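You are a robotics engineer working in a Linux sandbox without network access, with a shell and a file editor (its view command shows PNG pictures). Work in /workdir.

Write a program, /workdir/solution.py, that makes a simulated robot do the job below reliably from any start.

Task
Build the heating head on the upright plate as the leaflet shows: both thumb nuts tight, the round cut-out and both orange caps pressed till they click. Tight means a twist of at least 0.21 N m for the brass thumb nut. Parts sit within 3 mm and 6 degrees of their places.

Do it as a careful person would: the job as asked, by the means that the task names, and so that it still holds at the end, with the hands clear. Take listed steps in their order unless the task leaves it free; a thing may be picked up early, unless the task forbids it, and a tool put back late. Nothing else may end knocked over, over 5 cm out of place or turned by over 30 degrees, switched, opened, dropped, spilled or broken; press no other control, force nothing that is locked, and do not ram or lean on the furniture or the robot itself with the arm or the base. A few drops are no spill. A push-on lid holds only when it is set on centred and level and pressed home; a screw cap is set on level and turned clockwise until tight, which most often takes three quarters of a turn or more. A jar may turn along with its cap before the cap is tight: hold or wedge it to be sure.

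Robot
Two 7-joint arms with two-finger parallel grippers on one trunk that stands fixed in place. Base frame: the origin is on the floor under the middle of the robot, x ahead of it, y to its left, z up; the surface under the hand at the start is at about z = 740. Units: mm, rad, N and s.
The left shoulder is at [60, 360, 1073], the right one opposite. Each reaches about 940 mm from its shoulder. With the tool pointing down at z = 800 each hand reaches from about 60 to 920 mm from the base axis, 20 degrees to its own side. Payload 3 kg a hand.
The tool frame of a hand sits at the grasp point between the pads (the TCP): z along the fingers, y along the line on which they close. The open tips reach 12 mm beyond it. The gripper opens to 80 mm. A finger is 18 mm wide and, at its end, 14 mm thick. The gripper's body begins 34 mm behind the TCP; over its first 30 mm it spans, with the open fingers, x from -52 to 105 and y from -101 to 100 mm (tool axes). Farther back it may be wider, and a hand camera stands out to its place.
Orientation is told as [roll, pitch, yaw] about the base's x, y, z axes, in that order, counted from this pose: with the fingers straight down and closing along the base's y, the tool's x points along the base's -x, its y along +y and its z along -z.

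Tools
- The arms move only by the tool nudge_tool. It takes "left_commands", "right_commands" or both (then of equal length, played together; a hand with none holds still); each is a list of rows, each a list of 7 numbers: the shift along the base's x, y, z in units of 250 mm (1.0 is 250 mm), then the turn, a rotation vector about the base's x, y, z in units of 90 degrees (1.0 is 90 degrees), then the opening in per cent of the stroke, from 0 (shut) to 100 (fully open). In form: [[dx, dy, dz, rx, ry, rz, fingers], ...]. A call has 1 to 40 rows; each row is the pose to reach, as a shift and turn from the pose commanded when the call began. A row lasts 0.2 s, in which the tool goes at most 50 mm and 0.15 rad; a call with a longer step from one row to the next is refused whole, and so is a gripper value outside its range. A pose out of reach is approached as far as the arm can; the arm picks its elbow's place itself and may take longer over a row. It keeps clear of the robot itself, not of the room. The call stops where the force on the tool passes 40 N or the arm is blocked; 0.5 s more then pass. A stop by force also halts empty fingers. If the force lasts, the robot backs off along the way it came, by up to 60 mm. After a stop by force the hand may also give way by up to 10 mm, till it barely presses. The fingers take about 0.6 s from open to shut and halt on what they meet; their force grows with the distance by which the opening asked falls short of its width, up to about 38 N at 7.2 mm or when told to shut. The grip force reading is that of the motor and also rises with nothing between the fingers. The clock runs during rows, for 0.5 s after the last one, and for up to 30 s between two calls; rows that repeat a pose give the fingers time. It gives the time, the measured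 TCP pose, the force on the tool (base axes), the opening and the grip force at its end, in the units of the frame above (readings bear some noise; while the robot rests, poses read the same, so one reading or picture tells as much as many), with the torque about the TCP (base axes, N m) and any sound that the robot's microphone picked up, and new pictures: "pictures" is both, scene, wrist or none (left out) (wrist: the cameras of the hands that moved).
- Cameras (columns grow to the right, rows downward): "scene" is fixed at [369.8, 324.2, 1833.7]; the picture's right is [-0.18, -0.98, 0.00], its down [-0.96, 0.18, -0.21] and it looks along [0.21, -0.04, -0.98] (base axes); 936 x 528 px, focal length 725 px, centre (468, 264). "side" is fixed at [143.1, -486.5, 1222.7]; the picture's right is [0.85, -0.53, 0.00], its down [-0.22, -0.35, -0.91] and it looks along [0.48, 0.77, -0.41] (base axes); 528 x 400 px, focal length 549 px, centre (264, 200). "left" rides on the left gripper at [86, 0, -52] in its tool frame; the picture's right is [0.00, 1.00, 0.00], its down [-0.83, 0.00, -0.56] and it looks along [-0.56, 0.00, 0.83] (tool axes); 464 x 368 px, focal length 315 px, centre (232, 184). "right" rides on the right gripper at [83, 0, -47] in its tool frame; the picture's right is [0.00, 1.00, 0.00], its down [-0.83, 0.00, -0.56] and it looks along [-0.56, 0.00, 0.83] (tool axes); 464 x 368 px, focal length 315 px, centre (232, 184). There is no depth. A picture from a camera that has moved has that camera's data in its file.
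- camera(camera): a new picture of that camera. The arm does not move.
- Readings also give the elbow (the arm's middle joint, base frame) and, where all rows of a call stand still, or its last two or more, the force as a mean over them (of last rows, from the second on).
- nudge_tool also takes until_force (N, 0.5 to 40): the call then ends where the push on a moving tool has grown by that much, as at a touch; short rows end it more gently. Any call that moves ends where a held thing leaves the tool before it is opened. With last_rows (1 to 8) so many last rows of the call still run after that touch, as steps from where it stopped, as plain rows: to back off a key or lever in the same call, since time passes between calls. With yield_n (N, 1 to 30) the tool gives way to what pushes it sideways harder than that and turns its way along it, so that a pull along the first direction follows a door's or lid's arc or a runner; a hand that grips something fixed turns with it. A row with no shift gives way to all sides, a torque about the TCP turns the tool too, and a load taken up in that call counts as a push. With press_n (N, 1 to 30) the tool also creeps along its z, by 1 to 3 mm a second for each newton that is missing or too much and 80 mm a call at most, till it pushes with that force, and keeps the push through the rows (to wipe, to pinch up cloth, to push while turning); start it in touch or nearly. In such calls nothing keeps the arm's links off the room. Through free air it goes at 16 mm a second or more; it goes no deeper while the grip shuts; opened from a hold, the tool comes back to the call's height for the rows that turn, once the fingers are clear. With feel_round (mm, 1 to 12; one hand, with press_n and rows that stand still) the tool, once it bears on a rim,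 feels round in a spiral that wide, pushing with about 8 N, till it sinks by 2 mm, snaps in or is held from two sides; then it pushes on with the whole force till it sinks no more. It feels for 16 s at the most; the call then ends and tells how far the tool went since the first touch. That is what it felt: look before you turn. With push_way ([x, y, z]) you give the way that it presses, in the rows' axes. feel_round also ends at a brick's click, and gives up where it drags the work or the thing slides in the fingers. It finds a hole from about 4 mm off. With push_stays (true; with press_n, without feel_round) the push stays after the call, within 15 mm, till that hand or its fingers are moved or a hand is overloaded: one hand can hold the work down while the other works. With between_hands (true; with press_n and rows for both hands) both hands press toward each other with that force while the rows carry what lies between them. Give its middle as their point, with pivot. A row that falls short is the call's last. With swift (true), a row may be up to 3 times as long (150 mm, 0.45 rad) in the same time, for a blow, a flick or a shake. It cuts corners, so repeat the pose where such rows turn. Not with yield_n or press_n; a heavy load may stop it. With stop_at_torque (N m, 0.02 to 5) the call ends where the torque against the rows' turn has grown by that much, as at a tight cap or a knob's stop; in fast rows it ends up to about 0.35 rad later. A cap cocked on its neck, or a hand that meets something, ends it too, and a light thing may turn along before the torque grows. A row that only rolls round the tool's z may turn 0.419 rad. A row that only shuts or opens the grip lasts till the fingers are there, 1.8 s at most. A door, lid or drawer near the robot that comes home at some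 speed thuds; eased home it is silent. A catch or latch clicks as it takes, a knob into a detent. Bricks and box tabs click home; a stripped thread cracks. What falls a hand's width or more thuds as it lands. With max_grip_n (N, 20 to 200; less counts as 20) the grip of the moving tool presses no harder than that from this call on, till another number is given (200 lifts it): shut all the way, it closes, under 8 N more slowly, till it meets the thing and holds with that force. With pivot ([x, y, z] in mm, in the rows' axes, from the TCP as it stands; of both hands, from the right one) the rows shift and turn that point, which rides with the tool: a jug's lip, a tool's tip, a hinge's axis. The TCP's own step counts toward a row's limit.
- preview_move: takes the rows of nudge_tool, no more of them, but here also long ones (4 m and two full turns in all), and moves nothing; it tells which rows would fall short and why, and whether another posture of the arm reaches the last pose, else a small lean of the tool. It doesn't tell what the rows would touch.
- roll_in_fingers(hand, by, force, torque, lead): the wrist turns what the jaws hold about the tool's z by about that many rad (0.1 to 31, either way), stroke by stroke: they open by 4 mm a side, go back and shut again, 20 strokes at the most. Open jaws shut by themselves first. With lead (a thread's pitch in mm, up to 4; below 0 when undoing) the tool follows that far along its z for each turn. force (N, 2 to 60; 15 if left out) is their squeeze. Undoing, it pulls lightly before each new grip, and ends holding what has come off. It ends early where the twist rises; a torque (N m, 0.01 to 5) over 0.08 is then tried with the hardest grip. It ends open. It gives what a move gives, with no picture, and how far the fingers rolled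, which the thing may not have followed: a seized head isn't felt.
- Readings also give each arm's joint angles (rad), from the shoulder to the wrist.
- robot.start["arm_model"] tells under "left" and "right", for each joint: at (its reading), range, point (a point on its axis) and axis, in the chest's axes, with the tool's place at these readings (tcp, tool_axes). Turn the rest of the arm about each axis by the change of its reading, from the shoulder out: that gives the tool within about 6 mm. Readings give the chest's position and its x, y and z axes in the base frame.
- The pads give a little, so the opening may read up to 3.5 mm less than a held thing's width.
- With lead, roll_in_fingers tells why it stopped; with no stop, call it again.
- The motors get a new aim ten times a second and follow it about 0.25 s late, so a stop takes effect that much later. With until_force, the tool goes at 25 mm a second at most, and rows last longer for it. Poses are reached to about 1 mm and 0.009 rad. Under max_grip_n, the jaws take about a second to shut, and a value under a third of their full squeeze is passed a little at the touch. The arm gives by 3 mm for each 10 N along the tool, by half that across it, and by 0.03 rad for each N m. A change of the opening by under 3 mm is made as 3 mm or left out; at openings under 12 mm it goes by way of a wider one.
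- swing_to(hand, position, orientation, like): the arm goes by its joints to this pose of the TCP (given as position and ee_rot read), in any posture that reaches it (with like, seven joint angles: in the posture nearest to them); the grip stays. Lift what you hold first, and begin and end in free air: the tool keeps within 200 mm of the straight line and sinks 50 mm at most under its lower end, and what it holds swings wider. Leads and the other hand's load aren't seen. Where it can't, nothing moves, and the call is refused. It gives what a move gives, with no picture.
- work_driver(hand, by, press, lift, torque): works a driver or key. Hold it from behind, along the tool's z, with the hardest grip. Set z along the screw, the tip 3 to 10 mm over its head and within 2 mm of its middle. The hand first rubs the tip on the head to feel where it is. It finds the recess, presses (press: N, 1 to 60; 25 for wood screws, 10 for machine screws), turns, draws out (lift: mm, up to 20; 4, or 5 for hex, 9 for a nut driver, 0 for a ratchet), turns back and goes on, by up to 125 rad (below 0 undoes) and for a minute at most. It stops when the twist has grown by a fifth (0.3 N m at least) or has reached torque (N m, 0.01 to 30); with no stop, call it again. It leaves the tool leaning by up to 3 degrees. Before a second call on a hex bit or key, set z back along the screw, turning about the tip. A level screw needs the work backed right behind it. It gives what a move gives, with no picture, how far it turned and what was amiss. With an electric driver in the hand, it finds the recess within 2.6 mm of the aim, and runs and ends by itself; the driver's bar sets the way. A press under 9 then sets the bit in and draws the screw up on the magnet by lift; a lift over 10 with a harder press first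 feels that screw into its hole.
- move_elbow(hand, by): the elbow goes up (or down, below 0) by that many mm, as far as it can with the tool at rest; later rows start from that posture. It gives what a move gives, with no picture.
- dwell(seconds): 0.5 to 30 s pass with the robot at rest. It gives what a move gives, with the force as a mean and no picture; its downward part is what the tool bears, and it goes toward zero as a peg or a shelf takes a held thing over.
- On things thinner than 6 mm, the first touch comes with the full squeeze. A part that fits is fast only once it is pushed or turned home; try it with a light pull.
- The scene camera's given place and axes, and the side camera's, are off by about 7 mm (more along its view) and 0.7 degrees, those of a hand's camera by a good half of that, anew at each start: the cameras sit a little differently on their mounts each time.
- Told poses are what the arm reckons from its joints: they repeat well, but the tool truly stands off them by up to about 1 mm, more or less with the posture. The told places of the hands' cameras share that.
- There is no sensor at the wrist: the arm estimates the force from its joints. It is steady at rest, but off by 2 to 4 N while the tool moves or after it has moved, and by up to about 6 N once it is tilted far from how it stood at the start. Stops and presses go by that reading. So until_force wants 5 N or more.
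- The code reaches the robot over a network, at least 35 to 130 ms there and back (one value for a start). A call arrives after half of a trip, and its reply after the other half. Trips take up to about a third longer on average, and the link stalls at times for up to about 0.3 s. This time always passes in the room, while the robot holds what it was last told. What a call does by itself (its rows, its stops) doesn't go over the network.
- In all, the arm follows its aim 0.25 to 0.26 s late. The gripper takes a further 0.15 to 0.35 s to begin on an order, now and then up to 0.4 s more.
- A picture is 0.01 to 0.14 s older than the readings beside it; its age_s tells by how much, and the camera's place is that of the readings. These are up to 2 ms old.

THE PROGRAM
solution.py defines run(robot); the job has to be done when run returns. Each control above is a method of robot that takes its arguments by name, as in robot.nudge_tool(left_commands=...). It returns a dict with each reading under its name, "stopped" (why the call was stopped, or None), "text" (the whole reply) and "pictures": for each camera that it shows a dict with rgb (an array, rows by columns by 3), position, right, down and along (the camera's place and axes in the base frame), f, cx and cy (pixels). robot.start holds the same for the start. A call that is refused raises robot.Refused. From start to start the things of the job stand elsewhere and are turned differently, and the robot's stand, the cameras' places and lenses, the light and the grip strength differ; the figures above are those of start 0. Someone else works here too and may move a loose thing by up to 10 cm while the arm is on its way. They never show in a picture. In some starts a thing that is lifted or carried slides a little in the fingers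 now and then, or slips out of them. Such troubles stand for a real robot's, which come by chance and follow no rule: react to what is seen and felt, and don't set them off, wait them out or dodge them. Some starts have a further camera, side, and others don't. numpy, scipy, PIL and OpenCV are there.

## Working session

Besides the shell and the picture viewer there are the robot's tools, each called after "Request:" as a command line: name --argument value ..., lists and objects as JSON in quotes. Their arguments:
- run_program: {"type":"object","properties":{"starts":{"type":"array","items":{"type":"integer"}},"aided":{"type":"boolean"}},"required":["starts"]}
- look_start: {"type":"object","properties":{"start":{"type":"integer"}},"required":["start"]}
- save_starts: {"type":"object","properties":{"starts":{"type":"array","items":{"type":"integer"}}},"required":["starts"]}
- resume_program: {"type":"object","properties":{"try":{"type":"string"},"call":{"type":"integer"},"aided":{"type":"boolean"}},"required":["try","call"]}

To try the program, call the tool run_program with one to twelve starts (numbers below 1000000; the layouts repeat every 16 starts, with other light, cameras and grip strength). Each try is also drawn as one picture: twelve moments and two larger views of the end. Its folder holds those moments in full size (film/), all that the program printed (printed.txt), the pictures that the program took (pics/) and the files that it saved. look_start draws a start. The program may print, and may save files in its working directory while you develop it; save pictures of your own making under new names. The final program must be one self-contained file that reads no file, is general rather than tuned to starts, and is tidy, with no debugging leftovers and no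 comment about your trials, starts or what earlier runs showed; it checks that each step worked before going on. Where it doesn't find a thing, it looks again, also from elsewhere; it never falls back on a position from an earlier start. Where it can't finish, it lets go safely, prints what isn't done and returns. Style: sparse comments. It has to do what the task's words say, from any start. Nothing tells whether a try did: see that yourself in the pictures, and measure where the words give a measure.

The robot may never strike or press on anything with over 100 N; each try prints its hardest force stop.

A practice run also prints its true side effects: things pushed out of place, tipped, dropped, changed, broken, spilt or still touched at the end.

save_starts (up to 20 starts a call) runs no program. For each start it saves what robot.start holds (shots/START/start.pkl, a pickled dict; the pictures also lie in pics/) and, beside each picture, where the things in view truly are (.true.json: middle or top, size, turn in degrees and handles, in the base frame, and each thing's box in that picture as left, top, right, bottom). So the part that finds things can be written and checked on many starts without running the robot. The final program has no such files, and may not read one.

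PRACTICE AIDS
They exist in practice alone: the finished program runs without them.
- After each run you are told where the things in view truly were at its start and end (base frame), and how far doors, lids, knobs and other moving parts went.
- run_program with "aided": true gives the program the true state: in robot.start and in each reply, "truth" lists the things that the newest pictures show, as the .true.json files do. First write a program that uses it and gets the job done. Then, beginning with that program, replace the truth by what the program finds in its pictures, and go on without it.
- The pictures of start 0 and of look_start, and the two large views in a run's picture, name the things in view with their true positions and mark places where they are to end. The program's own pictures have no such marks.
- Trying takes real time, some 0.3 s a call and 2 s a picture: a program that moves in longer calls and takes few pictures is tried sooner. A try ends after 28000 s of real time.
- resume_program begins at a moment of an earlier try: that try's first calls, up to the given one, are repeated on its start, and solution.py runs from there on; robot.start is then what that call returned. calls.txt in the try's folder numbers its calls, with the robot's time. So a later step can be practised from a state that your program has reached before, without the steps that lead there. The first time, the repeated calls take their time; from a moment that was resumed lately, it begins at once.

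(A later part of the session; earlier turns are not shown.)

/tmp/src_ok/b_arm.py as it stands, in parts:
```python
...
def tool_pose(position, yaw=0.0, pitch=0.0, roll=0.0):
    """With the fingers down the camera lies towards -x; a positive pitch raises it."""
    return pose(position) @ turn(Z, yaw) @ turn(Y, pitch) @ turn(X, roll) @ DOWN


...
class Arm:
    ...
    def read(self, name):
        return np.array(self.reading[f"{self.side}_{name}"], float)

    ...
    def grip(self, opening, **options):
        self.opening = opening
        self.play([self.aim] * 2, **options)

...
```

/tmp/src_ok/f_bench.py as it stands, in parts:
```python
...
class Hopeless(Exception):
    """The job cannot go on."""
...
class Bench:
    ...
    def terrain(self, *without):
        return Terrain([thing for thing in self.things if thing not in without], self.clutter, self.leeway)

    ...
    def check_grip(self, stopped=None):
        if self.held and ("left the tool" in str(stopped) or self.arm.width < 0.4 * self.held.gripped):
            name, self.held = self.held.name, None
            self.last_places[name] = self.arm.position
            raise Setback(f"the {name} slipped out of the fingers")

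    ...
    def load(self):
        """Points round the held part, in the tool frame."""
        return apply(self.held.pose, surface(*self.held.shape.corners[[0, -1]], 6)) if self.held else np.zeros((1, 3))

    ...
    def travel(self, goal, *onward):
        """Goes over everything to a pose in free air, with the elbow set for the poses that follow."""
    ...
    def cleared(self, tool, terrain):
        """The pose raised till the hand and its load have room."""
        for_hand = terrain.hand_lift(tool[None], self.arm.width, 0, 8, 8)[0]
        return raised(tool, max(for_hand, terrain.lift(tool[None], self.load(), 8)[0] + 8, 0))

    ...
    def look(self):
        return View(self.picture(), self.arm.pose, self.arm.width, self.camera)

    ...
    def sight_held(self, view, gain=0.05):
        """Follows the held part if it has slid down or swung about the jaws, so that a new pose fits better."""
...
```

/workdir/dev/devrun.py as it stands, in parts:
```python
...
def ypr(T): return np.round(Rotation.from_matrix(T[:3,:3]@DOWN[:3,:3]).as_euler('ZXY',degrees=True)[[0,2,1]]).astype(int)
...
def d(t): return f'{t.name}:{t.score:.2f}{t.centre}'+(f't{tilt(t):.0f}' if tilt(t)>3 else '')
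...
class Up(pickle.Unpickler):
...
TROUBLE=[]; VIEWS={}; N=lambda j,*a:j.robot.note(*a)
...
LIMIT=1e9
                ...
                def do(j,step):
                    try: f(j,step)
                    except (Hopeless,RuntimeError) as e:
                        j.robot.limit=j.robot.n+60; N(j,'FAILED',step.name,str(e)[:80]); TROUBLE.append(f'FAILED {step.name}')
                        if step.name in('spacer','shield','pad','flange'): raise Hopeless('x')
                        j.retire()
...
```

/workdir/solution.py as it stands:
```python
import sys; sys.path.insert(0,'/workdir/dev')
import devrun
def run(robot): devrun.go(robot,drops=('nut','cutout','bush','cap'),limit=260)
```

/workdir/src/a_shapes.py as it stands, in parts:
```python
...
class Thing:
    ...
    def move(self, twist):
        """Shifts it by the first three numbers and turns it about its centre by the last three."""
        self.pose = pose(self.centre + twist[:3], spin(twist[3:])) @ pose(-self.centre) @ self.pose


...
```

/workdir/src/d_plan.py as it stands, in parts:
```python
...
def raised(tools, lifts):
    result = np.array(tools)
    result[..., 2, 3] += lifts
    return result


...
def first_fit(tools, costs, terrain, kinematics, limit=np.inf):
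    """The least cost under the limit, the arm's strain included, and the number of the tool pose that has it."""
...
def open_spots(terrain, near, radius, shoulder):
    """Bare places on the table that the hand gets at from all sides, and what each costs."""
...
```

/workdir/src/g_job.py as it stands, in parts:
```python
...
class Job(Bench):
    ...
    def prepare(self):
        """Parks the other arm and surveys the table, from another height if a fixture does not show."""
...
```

```bash
cd /workdir/dev; cat build.py; cat devrun.py | head -80; sleep 120; tail -5 /tmp/fake22.log
```

```text
"""build.py NET [qstep] : writes dev/weights.txt ; build.py : concatenates src into solution.py"""
import sys,pickle,glob,lzma,base64,numpy as np
def pack(net,q):
    sys.path.insert(0,'/workdir/dev'); from net import SHAPES
    P=pickle.load(open(net,'rb')); out=b''
    for k in SHAPES:
        W=P[k]; s=np.maximum(np.sqrt((W**2).mean((0,1)))*q,np.abs(W).max((0,1))/126).clip(1e-4).astype('<f2')
        out+=np.round(W/s.astype('f4')).clip(-127,127).astype('i1').tobytes()+s.tobytes()+P[k+'b'].astype('<f2').tobytes()
    t=base64.b85encode(lzma.compress(out,format=lzma.FORMAT_XZ,filters=[dict(id=lzma.FILTER_LZMA2,preset=9,lc=0,lp=0,pb=0)])).decode()
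    open('/workdir/dev/weights.txt','w').write('\n'.join(t[i:i+120] for i in range(0,len(t),120))); print(len(out),len(t))
def source():
    return ''.join(open(f).read() for f in sorted(glob.glob('/workdir/src/*.py')))+'\n\nWEIGHTS = """\n'+open('/workdir/dev/weights.txt').read()+'\n"""\n'
if __name__=='__main__':
    if len(sys.argv)>1: pack(sys.argv[1],float(sys.argv[2]) if len(sys.argv)>2 else .04)
    else: open('/workdir/solution.py','w').write(source())
"""dev wrapper: tracing, step states for resume, offline replay"""
import os; os.environ['OPENBLAS_NUM_THREADS']='1'
import sys,glob,time,pickle,io,types,traceback,resource,numpy as np
sys.path.insert(0,'/workdir/dev')
import harness
J=types.ModuleType('job'); sys.modules['job']=J
for f in sorted(glob.glob('/workdir/src/*.py')): exec(compile(open(f).read(),f,'exec'),J.__dict__)
J.WEIGHTS=open('/workdir/dev/weights.txt').read()
from job import *
np.set_printoptions(precision=1,suppress=True,linewidth=200)
def ypr(T): return np.round(Rotation.from_matrix(T[:3,:3]@DOWN[:3,:3]).as_euler('ZXY',degrees=True)[[0,2,1]]).astype(int)
def tilt(t): return angle_between(t.pose[:3,2],-Z if t.held else Z)/DEG
def d(t): return f'{t.name}:{t.score:.2f}{t.centre}'+(f't{tilt(t):.0f}' if tilt(t)>3 else '')
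def diff(a,b,shape):
    c=shape.corners.mean(0); return f'{apply(a,c)-apply(b,c)}r{rotvec(a@inverse(b))/DEG}'
class Pk(pickle.Pickler):
    def persistent_id(s,o):
        if o is s.robot: return 'robot'
        if isinstance(o,Mesh):
            for k,m in MESHES.items(): 
                if m is o: return k
class Up(pickle.Unpickler):
    def persistent_load(s,k): return s.robot if k=='robot' else MESHES[k]
def dump(job):
    b=io.BytesIO(); p=Pk(b); p.robot=job.robot; r=job.arm.reading; job.arm.reading={k:v for k,v in r.items() if k!='pictures'}; p.dump(job); job.arm.reading=r; return b.getvalue()
def undump(b,robot): u=Up(io.BytesIO(b)); u.robot=robot; return u.load()
def snap(job,tag,views):
    job.robot.put(('state',dict(tag=tag,n=job.robot.n,views=[v.n for v in views],things=[(t.name,t.pose,t.held,t.score,'head' if t in job.head else '') for t in job.things+[job.held]*bool(job.held)],mount=job.camera.pose,gains=job.camera.gains)))
def hook(name,before=None,after=None):
    f=getattr(Job,name)
    def g(job,*a,**k):
        x=before(job,*a,**k) if before else None
        try: r=f(job,*a,**k)
        except (Setback,Hopeless) as e:
            if not getattr(e,'seen',0): e.seen=1; job.robot.note('SETBACK',name,str(e)[:150]); TROUBLE.append(f'{job.robot.n}:{str(e)[:60]}')
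            raise
        if after: after(job,r,x,*a,**k)
        return r
    setattr(Job,name,g)
TROUBLE=[]; VIEWS={}; N=lambda j,*a:j.robot.note(*a)
def terr(j,t,view):
    tr=[x for x in (getattr(view,'truth',None) or []) if x['name'].endswith(dict(cutout='cut-out').get(t.name,t.name))]
    c=apply(view.tool,t.centre) if t.held else t.centre
    if not tr: return ''
    e=min([c-x['centre'] for x in tr],key=norm); return f' err{e}' if norm(e)<25 else ''
def a_look(j,v,x):
    v.n=j.robot.n; v.truth=j.robot.truth
    if isinstance(j.robot,Replay): v.rgb=j.robot.rgb; VIEWS[v.n]=v
hook('look',None,a_look)
hook('survey',None,lambda j,r,x,*a:(N(j,'survey',' '.join(d(t) for t in j.things),'mount',j.camera.pose[:3,3]),snap(j,'survey',[])))
def a_review(j,r,old,views,doubted=None):
    N(j,'review',[v.n for v in views],'-',' '.join(d(t) for t in old if t not in j.loose),'+',' '.join(d(t)+terr(j,t,views[-1]) for t in j.loose if t not in old)) if views else None; snap(j,'review',views)
hook('review',lambda j,*a:list(j.loose),a_review)
hook('locate'); hook('pick'); hook('travel'); hook('move'); hook('set_down',lambda j,**k:N(j,'SET DOWN',d(j.held),j.held.firm)); hook('drag',lambda j,p:N(j,'DRAG',d(p)))
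hook('seize',lambda j,p,tool,g:(N(j,'seize',d(p),ypr(tool),f'open {g.opening:.0f} cost {g.cost:.1f} firm {g.firm} corr',tool[:3,3]-g.tool[:3,3]),snap(j,'seize',[])))
hook('sight_held',lambda j,v,*a:j.held.pose,lambda j,r,x,v,*a:(N(j,'held',v.n,d(j.held),'moved',diff(j.held.pose,x,j.held.shape),terr(j,j.held,v)),snap(j,'held',[v])))
hook('sight_head',lambda j,v,g:(j.head[0].pose,g.pose),lambda j,r,x,v,g:(N(j,'head',[w.n for w in v],'plate',j.head[0].pose[:3,3],rotvec(j.head[0].pose)/DEG,*([g.name,diff(g.pose,j.head[0].pose@g.place,g.shape)] if g.name!='plate' else [])),snap(j,'head',v)))
hook('insert',lambda j,s,p:N(j,'insert',s.name,s.seat,ypr(j.guide_frame(s)@p@inverse(j.held.pose))))
hook('lower',None,lambda j,r,x,*a:N(j,'short',r) if abs(r)>1.2 else None)
hook('slide_in'); hook('click'); hook('screw')
def a_verify(j,r,x,p): N(j,'verified',d(p),diff(p.pose,j.head[0].pose@p.place,p.shape)); snap(j,'verify',[])
hook('verify',None,a_verify)
def b_do(j,step):
    i=[k for k,s in enumerate(STEPS) if s is step][0]; N(j,f'=== STEP {i} {step.name} call {j.robot.n} cpu {time.process_time():.0f} mem {resource.getrusage(resource.RUSAGE_SELF).ru_maxrss//1024}')
    j.robot.limit=j.robot.n+LIMIT+100*(step.name in('nut','cap')); j.robot.put(('step',dict(i=i,n=j.robot.n,job=dump(j))))
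hook('do',b_do,lambda j,r,x,s:snap(j,'done',[]))
def step_state(run,i): return [v for k,v in harness.load(run,False) if k=='step' and v['i']==i][-1]
LIMIT=1e9
_vi=View.__init__
def vi(s,p,*a): _vi(s,p,*a); s.truth=p.get('truth'); s.n=p.get('n')
View.__init__=vi
_ag=J.agreement
def taught(t,W):
    s,a=_ag(t,W); nm=dict(cutout='cut-out').get(t.name,t.name)
    if t.name in HOLDS and W:
        v=W[-1].view; c=apply(v.tool,t.centre) if t.held else t.centre; near=[x for w in W for x in (w.view.truth or []) if norm(c-x['centre'])<3.5]
        if any(x['name'].endswith(nm) for x in near): s+=.3
        elif t.name in('nut','cap','cutout') and not t.held and c[2]>885: s+=.3
        elif near and t.name not in LARGE and not any(x['size'][0]>40 or x['size'][1]>40 for x in near): s*=.3
    return s,a
```

```bash
cd /workdir/dev; sed -n 80,140p devrun.py; tail -5 /tmp/fake22.log; ps aux | grep fake | head -3
```

```text
    return s,a
def dropper(drops,seed):
    r=np.random.default_rng(seed); f=Job.seize; drops=list(drops)
    def seize(j,part,*a):
        f(j,part,*a)
        if part.name in drops:
            drops.remove(part.name); arm=j.arm; N(j,'TEST DROP',part.name)
            goal=j.cleared(shift(*r.normal(0,25,2)-(20,0),r.uniform(0,110))@arm.aim,j.terrain()); top=max(goal[2,3],arm.aim[2,3])
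            goal=j.cleared(raised(goal,top-goal[2,3]),j.terrain()); arm.move(raised(arm.aim,goal[2,3]-arm.aim[2,3]),goal)
            goal=j.cleared(goal@turn(Y,r.normal(0,.2)),j.terrain()); arm.move(goal)
            arm.grip(min(80,arm.width+10)); arm.move(raised(arm.aim,25),rest=2); arm.grip(0); j.check_grip()
    Job.seize=seize
def scatter(R):
    import pv
    j=Job(R); j.prepare(); r=np.random.default_rng(int(1e4*abs(R.start['right_position'][0]))); arm=j.arm; done=[]
    for name in ('spacer','bush','bead','spacer','nut','sensor','tag','bush','link','bead','washer'):
        R.limit=R.n+90
        try:
            c=[t for t in j.loose if t.name==name and t not in done and t.score>.7]
            if not c: continue
            part=max(c,key=SCORE); g=plan_grasp(part,j.terrain(part),j.kinematics,8)
            if not g: done.append(part); continue
            j.pick(part,[]); spots=list(open_spots(j.terrain(),arm.position,25,j.kinematics.points[0])); spot=spots[r.integers(2)][0]
            for pitch in (r.uniform(50,62),48,40):
                tools=np.array([tool_pose((*spot,TABLE+r.uniform(55,70)),a,pitch*DEG) for a in np.arange(0,6.28,.26)]); tools=np.array([j.cleared(t,j.terrain()) for t in tools])
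                _,i=first_fit(tools,np.array([gap(t,arm.aim)[1] for t in tools]),j.terrain(),j.kinematics)
                if i is not None: break
            j.travel(tools[i]); j.held=None; arm.grip(min(80,arm.width+20)); arm.move(raised(arm.aim,60),rest=4); arm.opening=40
            R.camera(camera='scene'); T=[x for x in R.truth or [] if x['name'].endswith(name)]
            c=np.array(min(T,key=lambda x:norm(np.array(x['centre'])[:2]-spot))['centre']) if T else np.r_[spot,748]
            if norm(c[:2]-spot)>150: c=np.r_[spot,748]
            t=Thing(name,pose(c-MESHES[name].corners.mean(0))); t.score=.1; j.loose.append(t); done.append(t); N(j,'scattered',name,c,[x['tilt'] for x in T])
            V=j.look_at(c,NEAR+12,3); V+=j.look_at(c+np.r_[r.normal(0,25,2),0],r.uniform(170,280),2,V); snap(j,'scatter',V)
        except (Setback,Hopeless,RuntimeError) as e:
            R.limit=R.n+50; N(j,'FAILED',name,str(e)); j.retire()
def go(robot,resume=None,until=99,teach=False,limit=170,drops=(),only=None):
    global LIMIT; LIMIT=limit
    if drops: dropper(drops,int(1e4*abs(robot.start['right_position'][0])))
    if teach: J.agreement=taught
    R=harness.Proxy(robot)
    try:
        if only=='scatter': scatter(R)
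        elif resume:
            st=step_state(*resume); R.n=st['n']; job=undump(st['job'],R)
            for s in STEPS[resume[1]:until]: job.do(s)
        else:
            del STEPS[until:]
            if only: STEPS[:]=[STEPS[i] for i in only]
            if drops:
                f=Job.do
                def do(j,step):
                    try: f(j,step)
                    except (Hopeless,RuntimeError) as e:
                        j.robot.limit=j.robot.n+60; N(j,'FAILED',step.name,str(e)[:80]); TROUBLE.append(f'FAILED {step.name}')
                        if step.name in('spacer','shield','pad','flange'): raise Hopeless('x')
                        j.retire()
                Job.do=do
            J.run(R)
    except Exception as e: R.note(traceback.format_exc()); print(traceback.format_exc()[-(100 if isinstance(e,(Hopeless,RuntimeError)) else 500):])
    print('END calls',R.n,'t',R.last.get('t'),f'cpu {time.process_time():.0f}',' | '.join(t for t in TROUBLE if not(drops and 'slipped' in t))[:500])
class Replay:
agent    13368  0.0  0.0   7696  3284 ?        S    09:40   0:00 timeout 500 python3 fake.py 22
agent    13443  0.0  0.0   4320  2680 ?        S    09:42   0:00 grep fake
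```

```bash
cd /workdir/dev; python3 - <<'E'
s=open('devrun.py').read()
s=s.replace("def go(robot,resume", '''def tagdrill(R,name='tag',total=235):
    j=Job(R); j.prepare(); r=np.random.default_rng(int(1e4*abs(R.start['right_position'][0]))); arm=j.arm
    global LIMIT; LIMIT=total-R.n
    def insert(j,step,place):
        part=j.held; j.sight_held(j.look()); T=[x for x in R.truth or [] if x['name'].endswith(name)]
        N(j,'READY',d(part),[x['tilt'] for x in T],'hand',ypr(arm.pose)); TROUBLE.append(f'READY{R.n}')
        if R.n>total-45: raise Hopeless('enough')
        spots=list(open_spots(j.terrain(),arm.position,25,j.kinematics.points[0])); spot=spots[r.integers(3)][0]
        for pitch in (r.uniform(10,50),20,0):
            tools=np.array([tool_pose((*spot,TABLE+r.uniform(60,150)),a,pitch*DEG) for a in np.arange(0,6.28,.26)]); tools=np.array([j.cleared(t,j.terrain()) for t in tools])
            _,i=first_fit(tools,np.array([gap(t,arm.aim)[1] for t in tools]),j.terrain(),j.kinematics)
            if i is not None: break
        j.travel(tools[i]); arm.grip(arm.width+10); arm.move(raised(arm.aim,25),rest=2); arm.grip(0); N(j,'TEST DROP'); j.check_grip()
    Job.insert=insert
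    j.do([s for s in STEPS if s.name==name][0])
def go(robot,resume''',1)
s=s.replace("        elif resume:","        elif only=='tag': tagdrill(R)\n        elif resume:",1)
open('devrun.py','w').write(s)
E
sleep 100; tail -5 /tmp/fake22.log; ps aux | grep fake | head -3
```

```text
        ^^^^^^^^^^^^^^^^^^^^^^^^^^^^^^^^^^^^^^^^^^^^^^^^^
RuntimeError: too many calls in this step

END calls 492 t 959.3999999999987 cpu 196 
placed 10 of 18 worst 0.22803247998799678 [] mem 274
agent    13463  0.0  0.0   4320  2672 ?        S    09:44   0:00 grep fake
```

```bash
cd /workdir/dev; cat /tmp/fake22.log | tail -30; cat fake.py; ls -t . /tmp | head -20
```

```text
        ^^^^^^^^^^^^^^^^^^^^^^^^^^^^^^^^^^^^^^^^^^^^^^^^^
RuntimeError: too many calls in this step

END calls 492 t 959.3999999999987 cpu 196 
placed 10 of 18 worst 0.22803247998799678 [] mem 274
"""kinematic stand-in for the simulator (perfect labels), to test the logic offline: fake.py SCENE [slip names]"""
from devrun import *
ST=pickle.load(open('/workdir/shots/0/start.pkl','rb'))
class Fake:
    class Refused(Exception): pass
    def __init__(s,scene,slips=(),seed=0):
        K,_=pickle.load(open(f'/workdir/data/scene_{scene}.pk','rb')); s.K=[Thing(n,p) for n,p in K]; s.slips=list(slips); s.r=np.random.default_rng(seed)
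        s.kin=Kinematics(ST['arm_model']['left'],pose(ST['chest position'],np.transpose(ST['chest axes'])))
        s.P=[t for t in s.K if t.name=='stand'][0].pose@shift(z=PLATE_HEIGHT); s.start=dict(ST); s.T=Arm(s,'left').pose; s.w=80.; s.held=None; s.t=0; s.turned={}; s.hits=[]
        s.mount=Camera(ST['pictures']['left'],s.T); s.told=s.mount.pose; s.mount.move(np.array([1.5,-2,1,.005,-.008,.004])); J.segment=s.segment; s.carried=0
    def segment(s,rgb): return s.maps.pop(0)
    maps=[]
    def camera(s,camera):
        v=View.__new__(View); v.focal=157.5; v.centre=np.array([115.5,91.5]); v.size=np.array([232,184]); v.tool=s.T; v.mount=s.mount; v.fingers=Thing('f',np.eye(4),True,fingers(s.w))
        w=Window(v,(),(),detail=1); w.scale=2; w.backdrop=(-1,0,0.); l=w.draw(s.K+[v.fingers])[1]
        soft=lambda a,n:(cv2.GaussianBlur(cv2.resize(np.eye(n,dtype='f4')[a],(232,184),interpolation=cv2.INTER_AREA),(0,0),.4)*255).astype('u1')
        if s.t>5: s.maps.append([soft(l//3,22),soft(l%3,3)])
        s.t+=2; C=s.T@s.told
        return dict(pictures=dict(left=dict(rgb=np.full((8,8,3),128,'u1'),f=315,cx=232,cy=184,position=C[:3,3],right=C[:3,0],down=C[:3,1],along=C[:3,2])))
    def reply(s,stopped=None,tz=0,fz=0,**k):
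        q,room=s.kin.solve(s.T,s.sw)
        if room[0]<0.02: s.hits.append(f'IK{s.T[:3,3]}')
        return dict(stopped=stopped,text=str(k or ''),t=s.t,left_position=s.T[:3,3].copy(),left_ee_rot=Rotation.from_matrix(s.T[:3,:3]@DOWN[:3,:3]).as_euler('xyz'),left_width=s.w,left_wrist_force=[0,0,fz],left_wrist_torque=[0,0,tz],**{'left_joint angles':q[0]},**k)
    sw=0.
    def swing_to(s,**k): s.sw=k['like'][2]; return s.reply()
    def roll_in_fingers(s,by,**k):
        t=s.held; a=s.turned[id(t)]=s.turned.get(id(t),0)+by; s.T=pose(s.T[:3,3])@turn(Z,-by)@pose(rotation=s.T[:3,:3]); s.drop(t); s.w=41.6
        return s.reply('rose to the torque' if a>30 else None)
    def drop(s,t):
        t.pose=s.T@t.pose; t.held=False; s.held=None; L=inverse(s.P)@t.pose
        for st in STEPS:
            if st.name==t.name and norm((L[:3,3]-st.seat)[:2])<2.5 and L[2,3]<st.entry+1: t.pose=s.P@pose(st.seat)@turn(Z,heading(L[:3,0])); t.err=L[:3,3]-st.seat; return
        rack=[k for k in s.K if k.name=='rack'][0]
        if t.name in RACK_STEPS and norm(((inverse(rack.pose)@t.pose)[:3,3]-RACK_STEPS[t.name].seat)[:2])<2.5: t.pose=rack.pose@pose(RACK_STEPS[t.name].seat)@turn(Z,heading(t.pose[:3,0])); return
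        a=t.pose[:3,2]; goal=Z*np.sign(a[2]) if (abs(a[2])>.9 and t.name not in RACK_STEPS) or t.name in('shield','pad','flange','tag','washer') else unit(a*(1,1,0)+(1e-3,0,0))
        t.move(np.r_[0,0,0,unit(np.cross(a,goal))*angle_between(a,goal)])
        te=Terrain([k for k in s.K if k is not t]); t.pose=raised(t.pose,te.sink(t.mesh.triangles.reshape(-1,3),0))
    def nudge_tool(s,left_commands=None,right_commands=None,**o):
        s.t+=4
        if right_commands: return dict(ST,stopped=None,right_position=PARKED[:3,3],right_ee_rot=[0,0,0])
        T0=s.T; want=left_commands[-1][6]*.8; k={}; tz=fz=0; te=Terrain([t for t in s.K if not t.held]); path=[]; s.t+=.2*len(left_commands)-3.5
        for row in left_commands:
            T=pose(T0[:3,3]+np.array(row[:3])*250,spin(np.array(row[3:6])*np.pi/2)@T0[:3,:3]); g=gap(s.T,T); assert g[0]<=50 and (g[1]<=.15 or g[1]<.42 and abs(s.T[:3,2]@T[:3,2])>.98),g
            t=s.held
            if t:
                L=inverse(s.P)@T@t.pose
                if t.name=='nut' and norm(np.abs(L[:2,3])-(0,56))<2 and L[2,3]<47.2:
                    a=s.turned[id(t)]=s.turned.get(id(t),0)+g[1]; tz=.3*(a>30)
                    if 'until_force' in o: s.T=raised(T,47-L[2,3]); return s.reply('force')
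                if t.name in('cap','cutout') and abs(L[0,3])<2 and 30<L[2,3]<dict(cap=53,cutout=36.6)[t.name]: k['heard']='snap'
                s.carried+=g[0]
                if t.name in s.slips and s.carried>90:
                    s.slips.remove(t.name); s.T=T; t.pose=shift(*s.r.normal(size=2)*25)@t.pose; s.drop(t); s.w=0; return s.reply('left the tool')
            if 'press_n' in o and s.w==0:
                t=min((t for t in s.K if t.name in HOLDS),key=lambda t:norm(t.centre-T[:3,3])/t.shape.radius); t.pose=pose(T[:3,3]-s.T[:3,3])@t.pose
            s.T=T; path.append(T)
            if 'until_force' in o and not t and s.w==0 and te.hand_lift(T[None],0,0,0,0)[0]>0: return s.reply('force')
        if g[0]>.5:
            h=te.hand_lift(np.array(path),max(s.w,want*(not s.held)),0,0,0).max()
            if h>1.8: s.hits.append(f'{s.t:.0f}s hit {h:.1f} {s.T[:3,3]}')
        if s.held and want>s.w: s.drop(s.held)
        if not s.held and want==0 and s.w>0:
            for t in s.K:
                if t.name in HOLDS:
                    p=apply(inverse(s.T),np.vstack([t.mesh.triangles.reshape(-1,3),t.centre,apply(t.pose,surface(*t.shape.corners[[0,-1]],2))[:9999*(t.name in LARGE+('tag',))]])); p=p[(np.abs(p[:,0])<9)&(p[:,2]<13)&(p[:,2]>-12)&(np.abs(p[:,1])<s.w/2+1)]
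                    if len(p)>2:
                        H=inverse(s.T)@t.pose; Q=squared_up(HOLDS[t.name],H); firm=gap(H,Q)[1]<.35; t.pose=Q if firm else H; t.held=True; s.held=t; s.w=HOLDS[t.name].width-1.2 if firm else np.ptp(p[:,1]); s.carried=0; break
        if not s.held: s.w=want
        return s.reply(None,tz,fz,**k)
if __name__=='__main__':
    os.makedirs(f'/workdir/runs/F{sys.argv[1]}',exist_ok=True); os.chdir(f'/workdir/runs/F{sys.argv[1]}')
    F=Fake(int(sys.argv[1]),sys.argv[2:]); go(F)
    print('placed',sum(hasattr(t,'err') for t in F.K),'of',sum(t.name in HOLDS for t in F.K),'worst',max([norm(t.err[:2]) for t in F.K if hasattr(t,'err')]+[0]),F.hits[:6],'mem',resource.getrusage(resource.RUSAGE_SELF).ru_maxrss//1024)
/tmp:
bash_jobs.1000
bash_tool_0df0fd2d-01a1-4a34-9102-1925211496f6
fake22.log
t.py
e.py
src_ok
slips.py
wall.py
tab.py
f16.log
g1.log
syn.log
sp.py
train.sh
gen.log
a.py
t7.log
w4.txt
n4.log
```

```bash
cd /workdir; awk '/STEP 10/{f=1} f' runs/F22/calls.log | grep -E "STEP|SETBACK|seize|SET DOWN|DRAG|FAILED|insert" | cut -c1-200 | head -30
```

```text
# === STEP 10 tag call 321 cpu 119 mem 274
```

```bash
cd /workdir; awk '/STEP 10/{f=1} f' runs/F22/calls.log | grep "^#" | cut -c1-220 | head -20; cd dev; python3 - <<'E'
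from devrun import *
K,_=pickle.load(open('/workdir/data/scene_22.pk','rb'))
print([(n,p[:3,3].round()) for n,p in K])
E
```

```text
# === STEP 10 tag call 321 cpu 119 mem 274
# review [324] -  + 
# review [324, 327] -  + 
# review [324, 327, 330] -  + 
# review [327, 330, 333] -  + 
# review [330, 333, 336] -  + 
# review [333, 336, 339] -  + 
# review [336, 339, 342] -  + 
# review [339, 342, 345] -  + 
# review [342, 345, 348] -  + 
# review [345, 348, 351] -  + 
# review [348, 351, 354] -  + 
# review [351, 354, 357] -  + 
# review [354, 357, 360] -  + 
# review [357, 360, 363] -  + 
# review [360, 363, 366] -  + 
# review [363, 366, 369] -  + 
# review [366, 369, 372] -  + 
# review [369, 372, 375] -  + 
# review [372, 375, 378] -  + 
[('rack', array([553., 676., 740.])), ('stand', array([605., 450., 740.])), ('board', array([553., 225., 740.])), ('leaflet', array([789., 526., 740.])), ('shield', array([641., 891., 740.])), ('pad', array([407., 404., 740.])), ('flange', array([728., 289., 740.])), ('element', array([582., 675., 744.])), ('nut', array([632., 106., 740.])), ('nut', array([507.,  36., 740.])), ('bush', array([524., 653., 766.])), ('bush', array([524., 613., 766.])), ('link', array([470., 552., 740.])), ('sensor', array([510., 578., 740.])), ('bead', array([637., 592., 740.])), ('bead', array([688., 501., 740.])), ('cap', array([744., 698., 747.])), ('cap', array([449., 625., 747.])), ('cutout', array([712., 793., 748.])), ('spacer', array([382., 214., 740.])), ('spacer', array([463., 158., 740.])), ('washer', array([546., 187., 748.]))]
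```

```bash
cd /workdir/dev; ./mk "only='tag'"; cat ../solution.py; ./bk
```

```text
import sys; sys.path.insert(0,'/workdir/dev')
import devrun
def run(robot): devrun.go(robot,only='tag')
```

Request:
run_program --starts '[245,246,261,262,230,277]' --aided true

```text
start 245: the program ran to its end; ended at 387 s after 191 calls; force stops 0; side effects: hh earth is still touched; picture: runs/041_start245/film.png
truly, at the start (base frame, mm): hairpin heating element middle [682.0, 525.0, 804.0], turned -90.0 degrees; brass heat sensor middle [515.0, 445.0, 763.0], turned 83.0 degrees; red thermal link middle [767.0, 310.0, 758.0], turned 75.0 degrees; blue ceramic bead middle [827.0, 265.0, 746.0], turned -171.0 degrees; steel spacer middle [619.0, 306.0, 749.0], turned 116.0 degrees; white ceramic bush middle [624.0, 503.0, 775.0], turned -90.0 degrees; blue ceramic bead middle [529.0, 261.0, 746.0], turned 32.0 degrees; steel spacer middle [575.0, -28.0, 749.0], turned 169.0 degrees; white ceramic bush middle [624.0, 463.0, 775.0], turned -90.0 degrees; steel heat shield middle [760.0, 563.0, 746.0], turned 99.0 degrees; brown insulating pad middle [525.0, 162.0, 745.0], turned 114.0 degrees; black flange middle [818.0, 99.0, 746.0], turned 114.0 degrees; yellow earth tag middle [654.0, 113.0, 758.0], turned -85.0 degrees; steel washer middle [665.0, 77.0, 749.0], turned -109.0 degrees; brass thumb nut middle [731.0, -45.0, 747.0], turned 37.0 degrees; orange terminal cap middle [609.0, 651.0, 746.0], turned -67.0 degrees
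truly, at the end (base frame, mm): hairpin heating element middle [682.0, 525.0, 804.0], turned -90.0 degrees; brass heat sensor middle [515.0, 445.0, 763.0], turned 83.0 degrees; red thermal link middle [767.0, 310.0, 758.0], turned 75.0 degrees; blue ceramic bead middle [827.0, 265.0, 746.0], turned -171.0 degrees; steel spacer middle [619.0, 306.0, 749.0], turned 116.0 degrees; white ceramic bush middle [624.0, 503.0, 775.0], turned -90.0 degrees; blue ceramic bead middle [529.0, 261.0, 746.0], turned 32.0 degrees; steel spacer middle [575.0, -28.0, 749.0], turned 169.0 degrees; white ceramic bush middle [624.0, 463.0, 775.0], turned -90.0 degrees; steel heat shield middle [760.0, 563.0, 746.0], turned 99.0 degrees; brown insulating pad middle [525.0, 162.0, 745.0], turned 114.0 degrees; black flange middle [818.0, 99.0, 746.0], turned 114.0 degrees; yellow earth tag middle [430.0, 175.0, 774.0], turned 89.0 degrees; steel washer middle [665.0, 77.0, 749.0], turned -109.0 degrees; brass thumb nut middle [731.0, -45.0, 747.0], turned 37.0 degrees; orange terminal cap middle [609.0, 651.0, 746.0], turned -67.0 degrees
tal-45: raise Hopeless('enough')
                     ^^^^^^^^^^^^^^^^^^^^^^^^
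job.Hopeless: enough

END calls 191 t 386.0 cpu 90 READY99 | READY143 | READY191 | 191:enough

start 246: the program ran to its end; ended at 472 s after 235 calls; force stops 0; side effects: none; picture: runs/041_start246/film.png
truly, at the start (base frame, mm): hairpin heating element middle [582.0, 675.0, 804.0], turned -90.0 degrees; brass heat sensor middle [510.0, 578.0, 763.0], turned -166.0 degrees; red thermal link middle [470.0, 552.0, 758.0], turned -129.0 degrees; blue ceramic bead middle [636.0, 591.0, 746.0], turned 65.0 degrees; steel spacer middle [382.0, 215.0, 749.0], turned -137.0 degrees; white ceramic bush middle [524.0, 653.0, 775.0], turned -90.0 degrees; blue ceramic bead middle [688.0, 501.0, 746.0], turned 135.0 degrees; steel spacer middle [463.0, 159.0, 749.0], turned -81.0 degrees; white ceramic bush middle [524.0, 613.0, 775.0], turned -90.0 degrees; steel heat shield middle [641.0, 892.0, 746.0], turned 99.0 degrees; brown insulating pad middle [407.0, 403.0, 745.0], turned -12.0 degrees; black flange middle [727.0, 289.0, 746.0], turned 108.0 degrees; yellow earth tag middle [552.0, 263.0, 757.0], turned -96.0 degrees; steel washer middle [546.0, 187.0, 749.0], turned -115.0 degrees; brass thumb nut middle [632.0, 106.0, 747.0], turned 81.0 degrees; orange terminal cap middle [745.0, 689.0, 746.0], turned -85.0 degrees
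truly, at the end (base frame, mm): hairpin heating element middle [582.0, 675.0, 804.0], turned -90.0 degrees; brass heat sensor middle [510.0, 578.0, 763.0], turned -166.0 degrees; red thermal link middle [470.0, 552.0, 758.0], turned -129.0 degrees; blue ceramic bead middle [636.0, 591.0, 746.0], turned 65.0 degrees; steel spacer middle [379.0, 210.0, 749.0], turned -160.0 degrees; white ceramic bush middle [524.0, 653.0, 775.0], turned -90.0 degrees; blue ceramic bead middle [688.0, 501.0, 746.0], turned 135.0 degrees; steel spacer middle [463.0, 159.0, 749.0], turned -81.0 degrees; white ceramic bush middle [524.0, 613.0, 775.0], turned -90.0 degrees; steel heat shield middle [641.0, 892.0, 746.0], turned 99.0 degrees; brown insulating pad middle [407.0, 403.0, 745.0], turned -12.0 degrees; black flange middle [727.0, 289.0, 746.0], turned 108.0 degrees; yellow earth tag middle [444.0, 250.0, 747.0], turned 75.0 degrees; steel washer middle [546.0, 187.0, 749.0], turned -115.0 degrees; brass thumb nut middle [632.0, 106.0, 747.0], turned 81.0 degrees; orange terminal cap middle [745.0, 689.0, 746.0], turned -85.0 degrees
        ^^^^^^^^^^^^^^^^^^^^^^^^^^^^^^^^^^^^^^^^^^^^^^^^^
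RuntimeError: too many calls in this step

END calls 236 t 472.0 cpu 110 102:the tag slipped out of the fingers | 157:the tag slipped out of the fingers

start 261: the program ran to its end; ended at 383 s after 199 calls; force stops 0; side effects: hh earth is still touched; picture: runs/041_start261/film.png
truly, at the start (base frame, mm): hairpin heating element middle [682.0, 525.0, 804.0], turned -90.0 degrees; brass heat sensor middle [515.0, 445.0, 763.0], turned 83.0 degrees; red thermal link middle [767.0, 310.0, 758.0], turned 75.0 degrees; blue ceramic bead middle [827.0, 265.0, 746.0], turned -171.0 degrees; steel spacer middle [619.0, 306.0, 749.0], turned 116.0 degrees; white ceramic bush middle [624.0, 503.0, 775.0], turned -90.0 degrees; blue ceramic bead middle [529.0, 261.0, 746.0], turned 32.0 degrees; steel spacer middle [575.0, -28.0, 749.0], turned 169.0 degrees; white ceramic bush middle [624.0, 463.0, 775.0], turned -90.0 degrees; steel heat shield middle [760.0, 563.0, 746.0], turned 99.0 degrees; brown insulating pad middle [525.0, 162.0, 745.0], turned 114.0 degrees; black flange middle [818.0, 99.0, 746.0], turned 114.0 degrees; yellow earth tag middle [654.0, 113.0, 758.0], turned -85.0 degrees; steel washer middle [665.0, 77.0, 749.0], turned -109.0 degrees; brass thumb nut middle [731.0, -45.0, 747.0], turned 37.0 degrees; orange terminal cap middle [609.0, 651.0, 746.0], turned -67.0 degrees
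truly, at the end (base frame, mm): hairpin heating element middle [682.0, 525.0, 804.0], turned -90.0 degrees; brass heat sensor middle [515.0, 445.0, 763.0], turned 83.0 degrees; red thermal link middle [767.0, 310.0, 758.0], turned 75.0 degrees; blue ceramic bead middle [827.0, 265.0, 746.0], turned -171.0 degrees; steel spacer middle [619.0, 306.0, 749.0], turned 116.0 degrees; white ceramic bush middle [624.0, 503.0, 775.0], turned -90.0 degrees; blue ceramic bead middle [529.0, 261.0, 746.0], turned 32.0 degrees; steel spacer middle [575.0, -28.0, 749.0], turned 169.0 degrees; white ceramic bush middle [624.0, 463.0, 775.0], turned -90.0 degrees; steel heat shield middle [760.0, 563.0, 746.0], turned 99.0 degrees; brown insulating pad middle [525.0, 162.0, 745.0], turned 114.0 degrees; black flange middle [818.0, 99.0, 746.0], turned 114.0 degrees; yellow earth tag middle [477.0, 140.0, 775.0], turned 32.0 degrees; steel washer middle [665.0, 77.0, 749.0], turned -109.0 degrees; brass thumb nut middle [731.0, -45.0, 747.0], turned 37.0 degrees; orange terminal cap middle [609.0, 651.0, 746.0], turned -67.0 degrees
tal-45: raise Hopeless('enough')
                     ^^^^^^^^^^^^^^^^^^^^^^^^
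job.Hopeless: enough

END calls 199 t 382.1 cpu 98 READY99 | READY132 | READY175 | READY199 | 199:enough

start 262: the program ran to its end; ended at 420 s after 214 calls; force stops 0; side effects: hh earth is still touched; picture: runs/041_start262/film.png
truly, at the start (base frame, mm): hairpin heating element middle [582.0, 675.0, 804.0], turned -90.0 degrees; brass heat sensor middle [510.0, 578.0, 763.0], turned -166.0 degrees; red thermal link middle [470.0, 552.0, 758.0], turned -129.0 degrees; blue ceramic bead middle [636.0, 591.0, 746.0], turned 65.0 degrees; steel spacer middle [382.0, 215.0, 749.0], turned -137.0 degrees; white ceramic bush middle [524.0, 653.0, 775.0], turned -90.0 degrees; blue ceramic bead middle [688.0, 501.0, 746.0], turned 135.0 degrees; steel spacer middle [463.0, 159.0, 749.0], turned -81.0 degrees; white ceramic bush middle [524.0, 613.0, 775.0], turned -90.0 degrees; steel heat shield middle [641.0, 892.0, 746.0], turned 99.0 degrees; brown insulating pad middle [407.0, 403.0, 745.0], turned -12.0 degrees; black flange middle [727.0, 289.0, 746.0], turned 108.0 degrees; yellow earth tag middle [552.0, 263.0, 757.0], turned -96.0 degrees; steel washer middle [546.0, 187.0, 749.0], turned -115.0 degrees; brass thumb nut middle [632.0, 106.0, 747.0], turned 81.0 degrees; orange terminal cap middle [745.0, 689.0, 746.0], turned -85.0 degrees
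truly, at the end (base frame, mm): hairpin heating element middle [582.0, 675.0, 804.0], turned -90.0 degrees; brass heat sensor middle [510.0, 578.0, 763.0], turned -166.0 degrees; red thermal link middle [470.0, 552.0, 758.0], turned -129.0 degrees; blue ceramic bead middle [636.0, 591.0, 746.0], turned 65.0 degrees; steel spacer middle [382.0, 215.0, 749.0], turned -137.0 degrees; white ceramic bush middle [524.0, 653.0, 775.0], turned -90.0 degrees; blue ceramic bead middle [688.0, 501.0, 746.0], turned 135.0 degrees; steel spacer middle [463.0, 159.0, 749.0], turned -81.0 degrees; white ceramic bush middle [524.0, 613.0, 775.0], turned -90.0 degrees; steel heat shield middle [641.0, 892.0, 746.0], turned 99.0 degrees; brown insulating pad middle [407.0, 403.0, 745.0], turned -12.0 degrees; black flange middle [727.0, 289.0, 746.0], turned 108.0 degrees; yellow earth tag middle [477.0, 110.0, 775.0], turned -61.0 degrees; steel washer middle [546.0, 187.0, 749.0], turned -115.0 degrees; brass thumb nut middle [632.0, 106.0, 747.0], turned 81.0 degrees; orange terminal cap middle [745.0, 689.0, 746.0], turned -85.0 degrees
tal-45: raise Hopeless('enough')
                     ^^^^^^^^^^^^^^^^^^^^^^^^
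job.Hopeless: enough

END calls 214 t 418.9 cpu 110 81:the fingers missed the tag | READY97 | READY124 | READY151 | READY184 | READY214 | 214:enough

start 230: the program ran to its end; ended at 512 s after 235 calls; force stops 0; side effects: none; picture: runs/041_start230/film.png
truly, at the start (base frame, mm): hairpin heating element middle [582.0, 675.0, 804.0], turned -90.0 degrees; brass heat sensor middle [510.0, 578.0, 763.0], turned -166.0 degrees; red thermal link middle [470.0, 552.0, 758.0], turned -129.0 degrees; blue ceramic bead middle [636.0, 591.0, 746.0], turned 65.0 degrees; steel spacer middle [382.0, 215.0, 749.0], turned -137.0 degrees; white ceramic bush middle [524.0, 653.0, 775.0], turned -90.0 degrees; blue ceramic bead middle [688.0, 501.0, 746.0], turned 135.0 degrees; steel spacer middle [463.0, 159.0, 749.0], turned -81.0 degrees; white ceramic bush middle [524.0, 613.0, 775.0], turned -90.0 degrees; steel heat shield middle [641.0, 892.0, 746.0], turned 99.0 degrees; brown insulating pad middle [407.0, 403.0, 745.0], turned -12.0 degrees; black flange middle [727.0, 289.0, 746.0], turned 108.0 degrees; yellow earth tag middle [552.0, 263.0, 757.0], turned -96.0 degrees; steel washer middle [546.0, 187.0, 749.0], turned -115.0 degrees; brass thumb nut middle [632.0, 106.0, 747.0], turned 81.0 degrees; orange terminal cap middle [745.0, 689.0, 746.0], turned -85.0 degrees
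truly, at the end (base frame, mm): hairpin heating element middle [582.0, 675.0, 804.0], turned -90.0 degrees; brass heat sensor middle [510.0, 578.0, 763.0], turned -166.0 degrees; red thermal link middle [470.0, 552.0, 758.0], turned -129.0 degrees; blue ceramic bead middle [636.0, 591.0, 746.0], turned 65.0 degrees; steel spacer middle [382.0, 215.0, 749.0], turned -137.0 degrees; white ceramic bush middle [524.0, 653.0, 775.0], turned -90.0 degrees; blue ceramic bead middle [688.0, 501.0, 746.0], turned 135.0 degrees; steel spacer middle [463.0, 159.0, 749.0], turned -81.0 degrees; white ceramic bush middle [524.0, 613.0, 775.0], turned -90.0 degrees; steel heat shield middle [641.0, 892.0, 746.0], turned 99.0 degrees; brown insulating pad middle [407.0, 403.0, 745.0], turned -12.0 degrees; black flange middle [727.0, 289.0, 746.0], turned 108.0 degrees; yellow earth tag middle [447.0, 250.0, 747.0], turned 73.0 degrees; steel washer middle [546.0, 187.0, 749.0], turned -115.0 degrees; brass thumb nut middle [632.0, 106.0, 747.0], turned 81.0 degrees; orange terminal cap middle [745.0, 689.0, 746.0], turned -85.0 degrees
        ^^^^^^^^^^^^^^^^^^^^^^^^^^^^^^^^^^^^^^^^^^^^^^^^^
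RuntimeError: too many calls in this step

END calls 236 t 512.1 cpu 109 81:the tag slipped out of the fingers

start 277: the program ran to its end; ended at 403 s after 204 calls; force stops 1, the hardest at 40 N; side effects: hh earth is still touched; picture: runs/041_start277/film.png
truly, at the start (base frame, mm): hairpin heating element middle [682.0, 525.0, 804.0], turned -90.0 degrees; brass heat sensor middle [515.0, 445.0, 763.0], turned 83.0 degrees; red thermal link middle [767.0, 310.0, 758.0], turned 75.0 degrees; blue ceramic bead middle [827.0, 265.0, 746.0], turned -171.0 degrees; steel spacer middle [620.0, 306.0, 749.0], turned 116.0 degrees; white ceramic bush middle [624.0, 503.0, 775.0], turned -90.0 degrees; blue ceramic bead middle [529.0, 261.0, 746.0], turned 32.0 degrees; steel spacer middle [575.0, -28.0, 749.0], turned 169.0 degrees; white ceramic bush middle [624.0, 463.0, 775.0], turned -90.0 degrees; steel heat shield middle [760.0, 563.0, 746.0], turned 99.0 degrees; brown insulating pad middle [525.0, 162.0, 745.0], turned 114.0 degrees; black flange middle [818.0, 99.0, 746.0], turned 114.0 degrees; yellow earth tag middle [654.0, 113.0, 758.0], turned -85.0 degrees; steel washer middle [665.0, 77.0, 749.0], turned -109.0 degrees; brass thumb nut middle [731.0, -45.0, 747.0], turned 37.0 degrees; orange terminal cap middle [609.0, 651.0, 746.0], turned -67.0 degrees
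truly, at the end (base frame, mm): hairpin heating element middle [682.0, 525.0, 804.0], turned -90.0 degrees; brass heat sensor middle [515.0, 445.0, 763.0], turned 83.0 degrees; red thermal link middle [767.0, 310.0, 758.0], turned 75.0 degrees; blue ceramic bead middle [827.0, 265.0, 746.0], turned -171.0 degrees; steel spacer middle [620.0, 306.0, 749.0], turned 116.0 degrees; white ceramic bush middle [624.0, 503.0, 775.0], turned -90.0 degrees; blue ceramic bead middle [529.0, 261.0, 746.0], turned 32.0 degrees; steel spacer middle [575.0, -28.0, 749.0], turned 169.0 degrees; white ceramic bush middle [624.0, 463.0, 775.0], turned -90.0 degrees; steel heat shield middle [760.0, 563.0, 746.0], turned 99.0 degrees; brown insulating pad middle [525.0, 162.0, 745.0], turned 114.0 degrees; black flange middle [818.0, 99.0, 746.0], turned 114.0 degrees; yellow earth tag middle [469.0, 9.0, 775.0], turned -90.0 degrees; steel washer middle [665.0, 77.0, 749.0], turned -109.0 degrees; brass thumb nut middle [731.0, -45.0, 747.0], turned 37.0 degrees; orange terminal cap middle [609.0, 651.0, 746.0], turned -67.0 degrees
tal-45: raise Hopeless('enough')
                     ^^^^^^^^^^^^^^^^^^^^^^^^
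job.Hopeless: enough

END calls 204 t 401.9 cpu 93 READY105 | READY159 | READY204 | 204:enough
```

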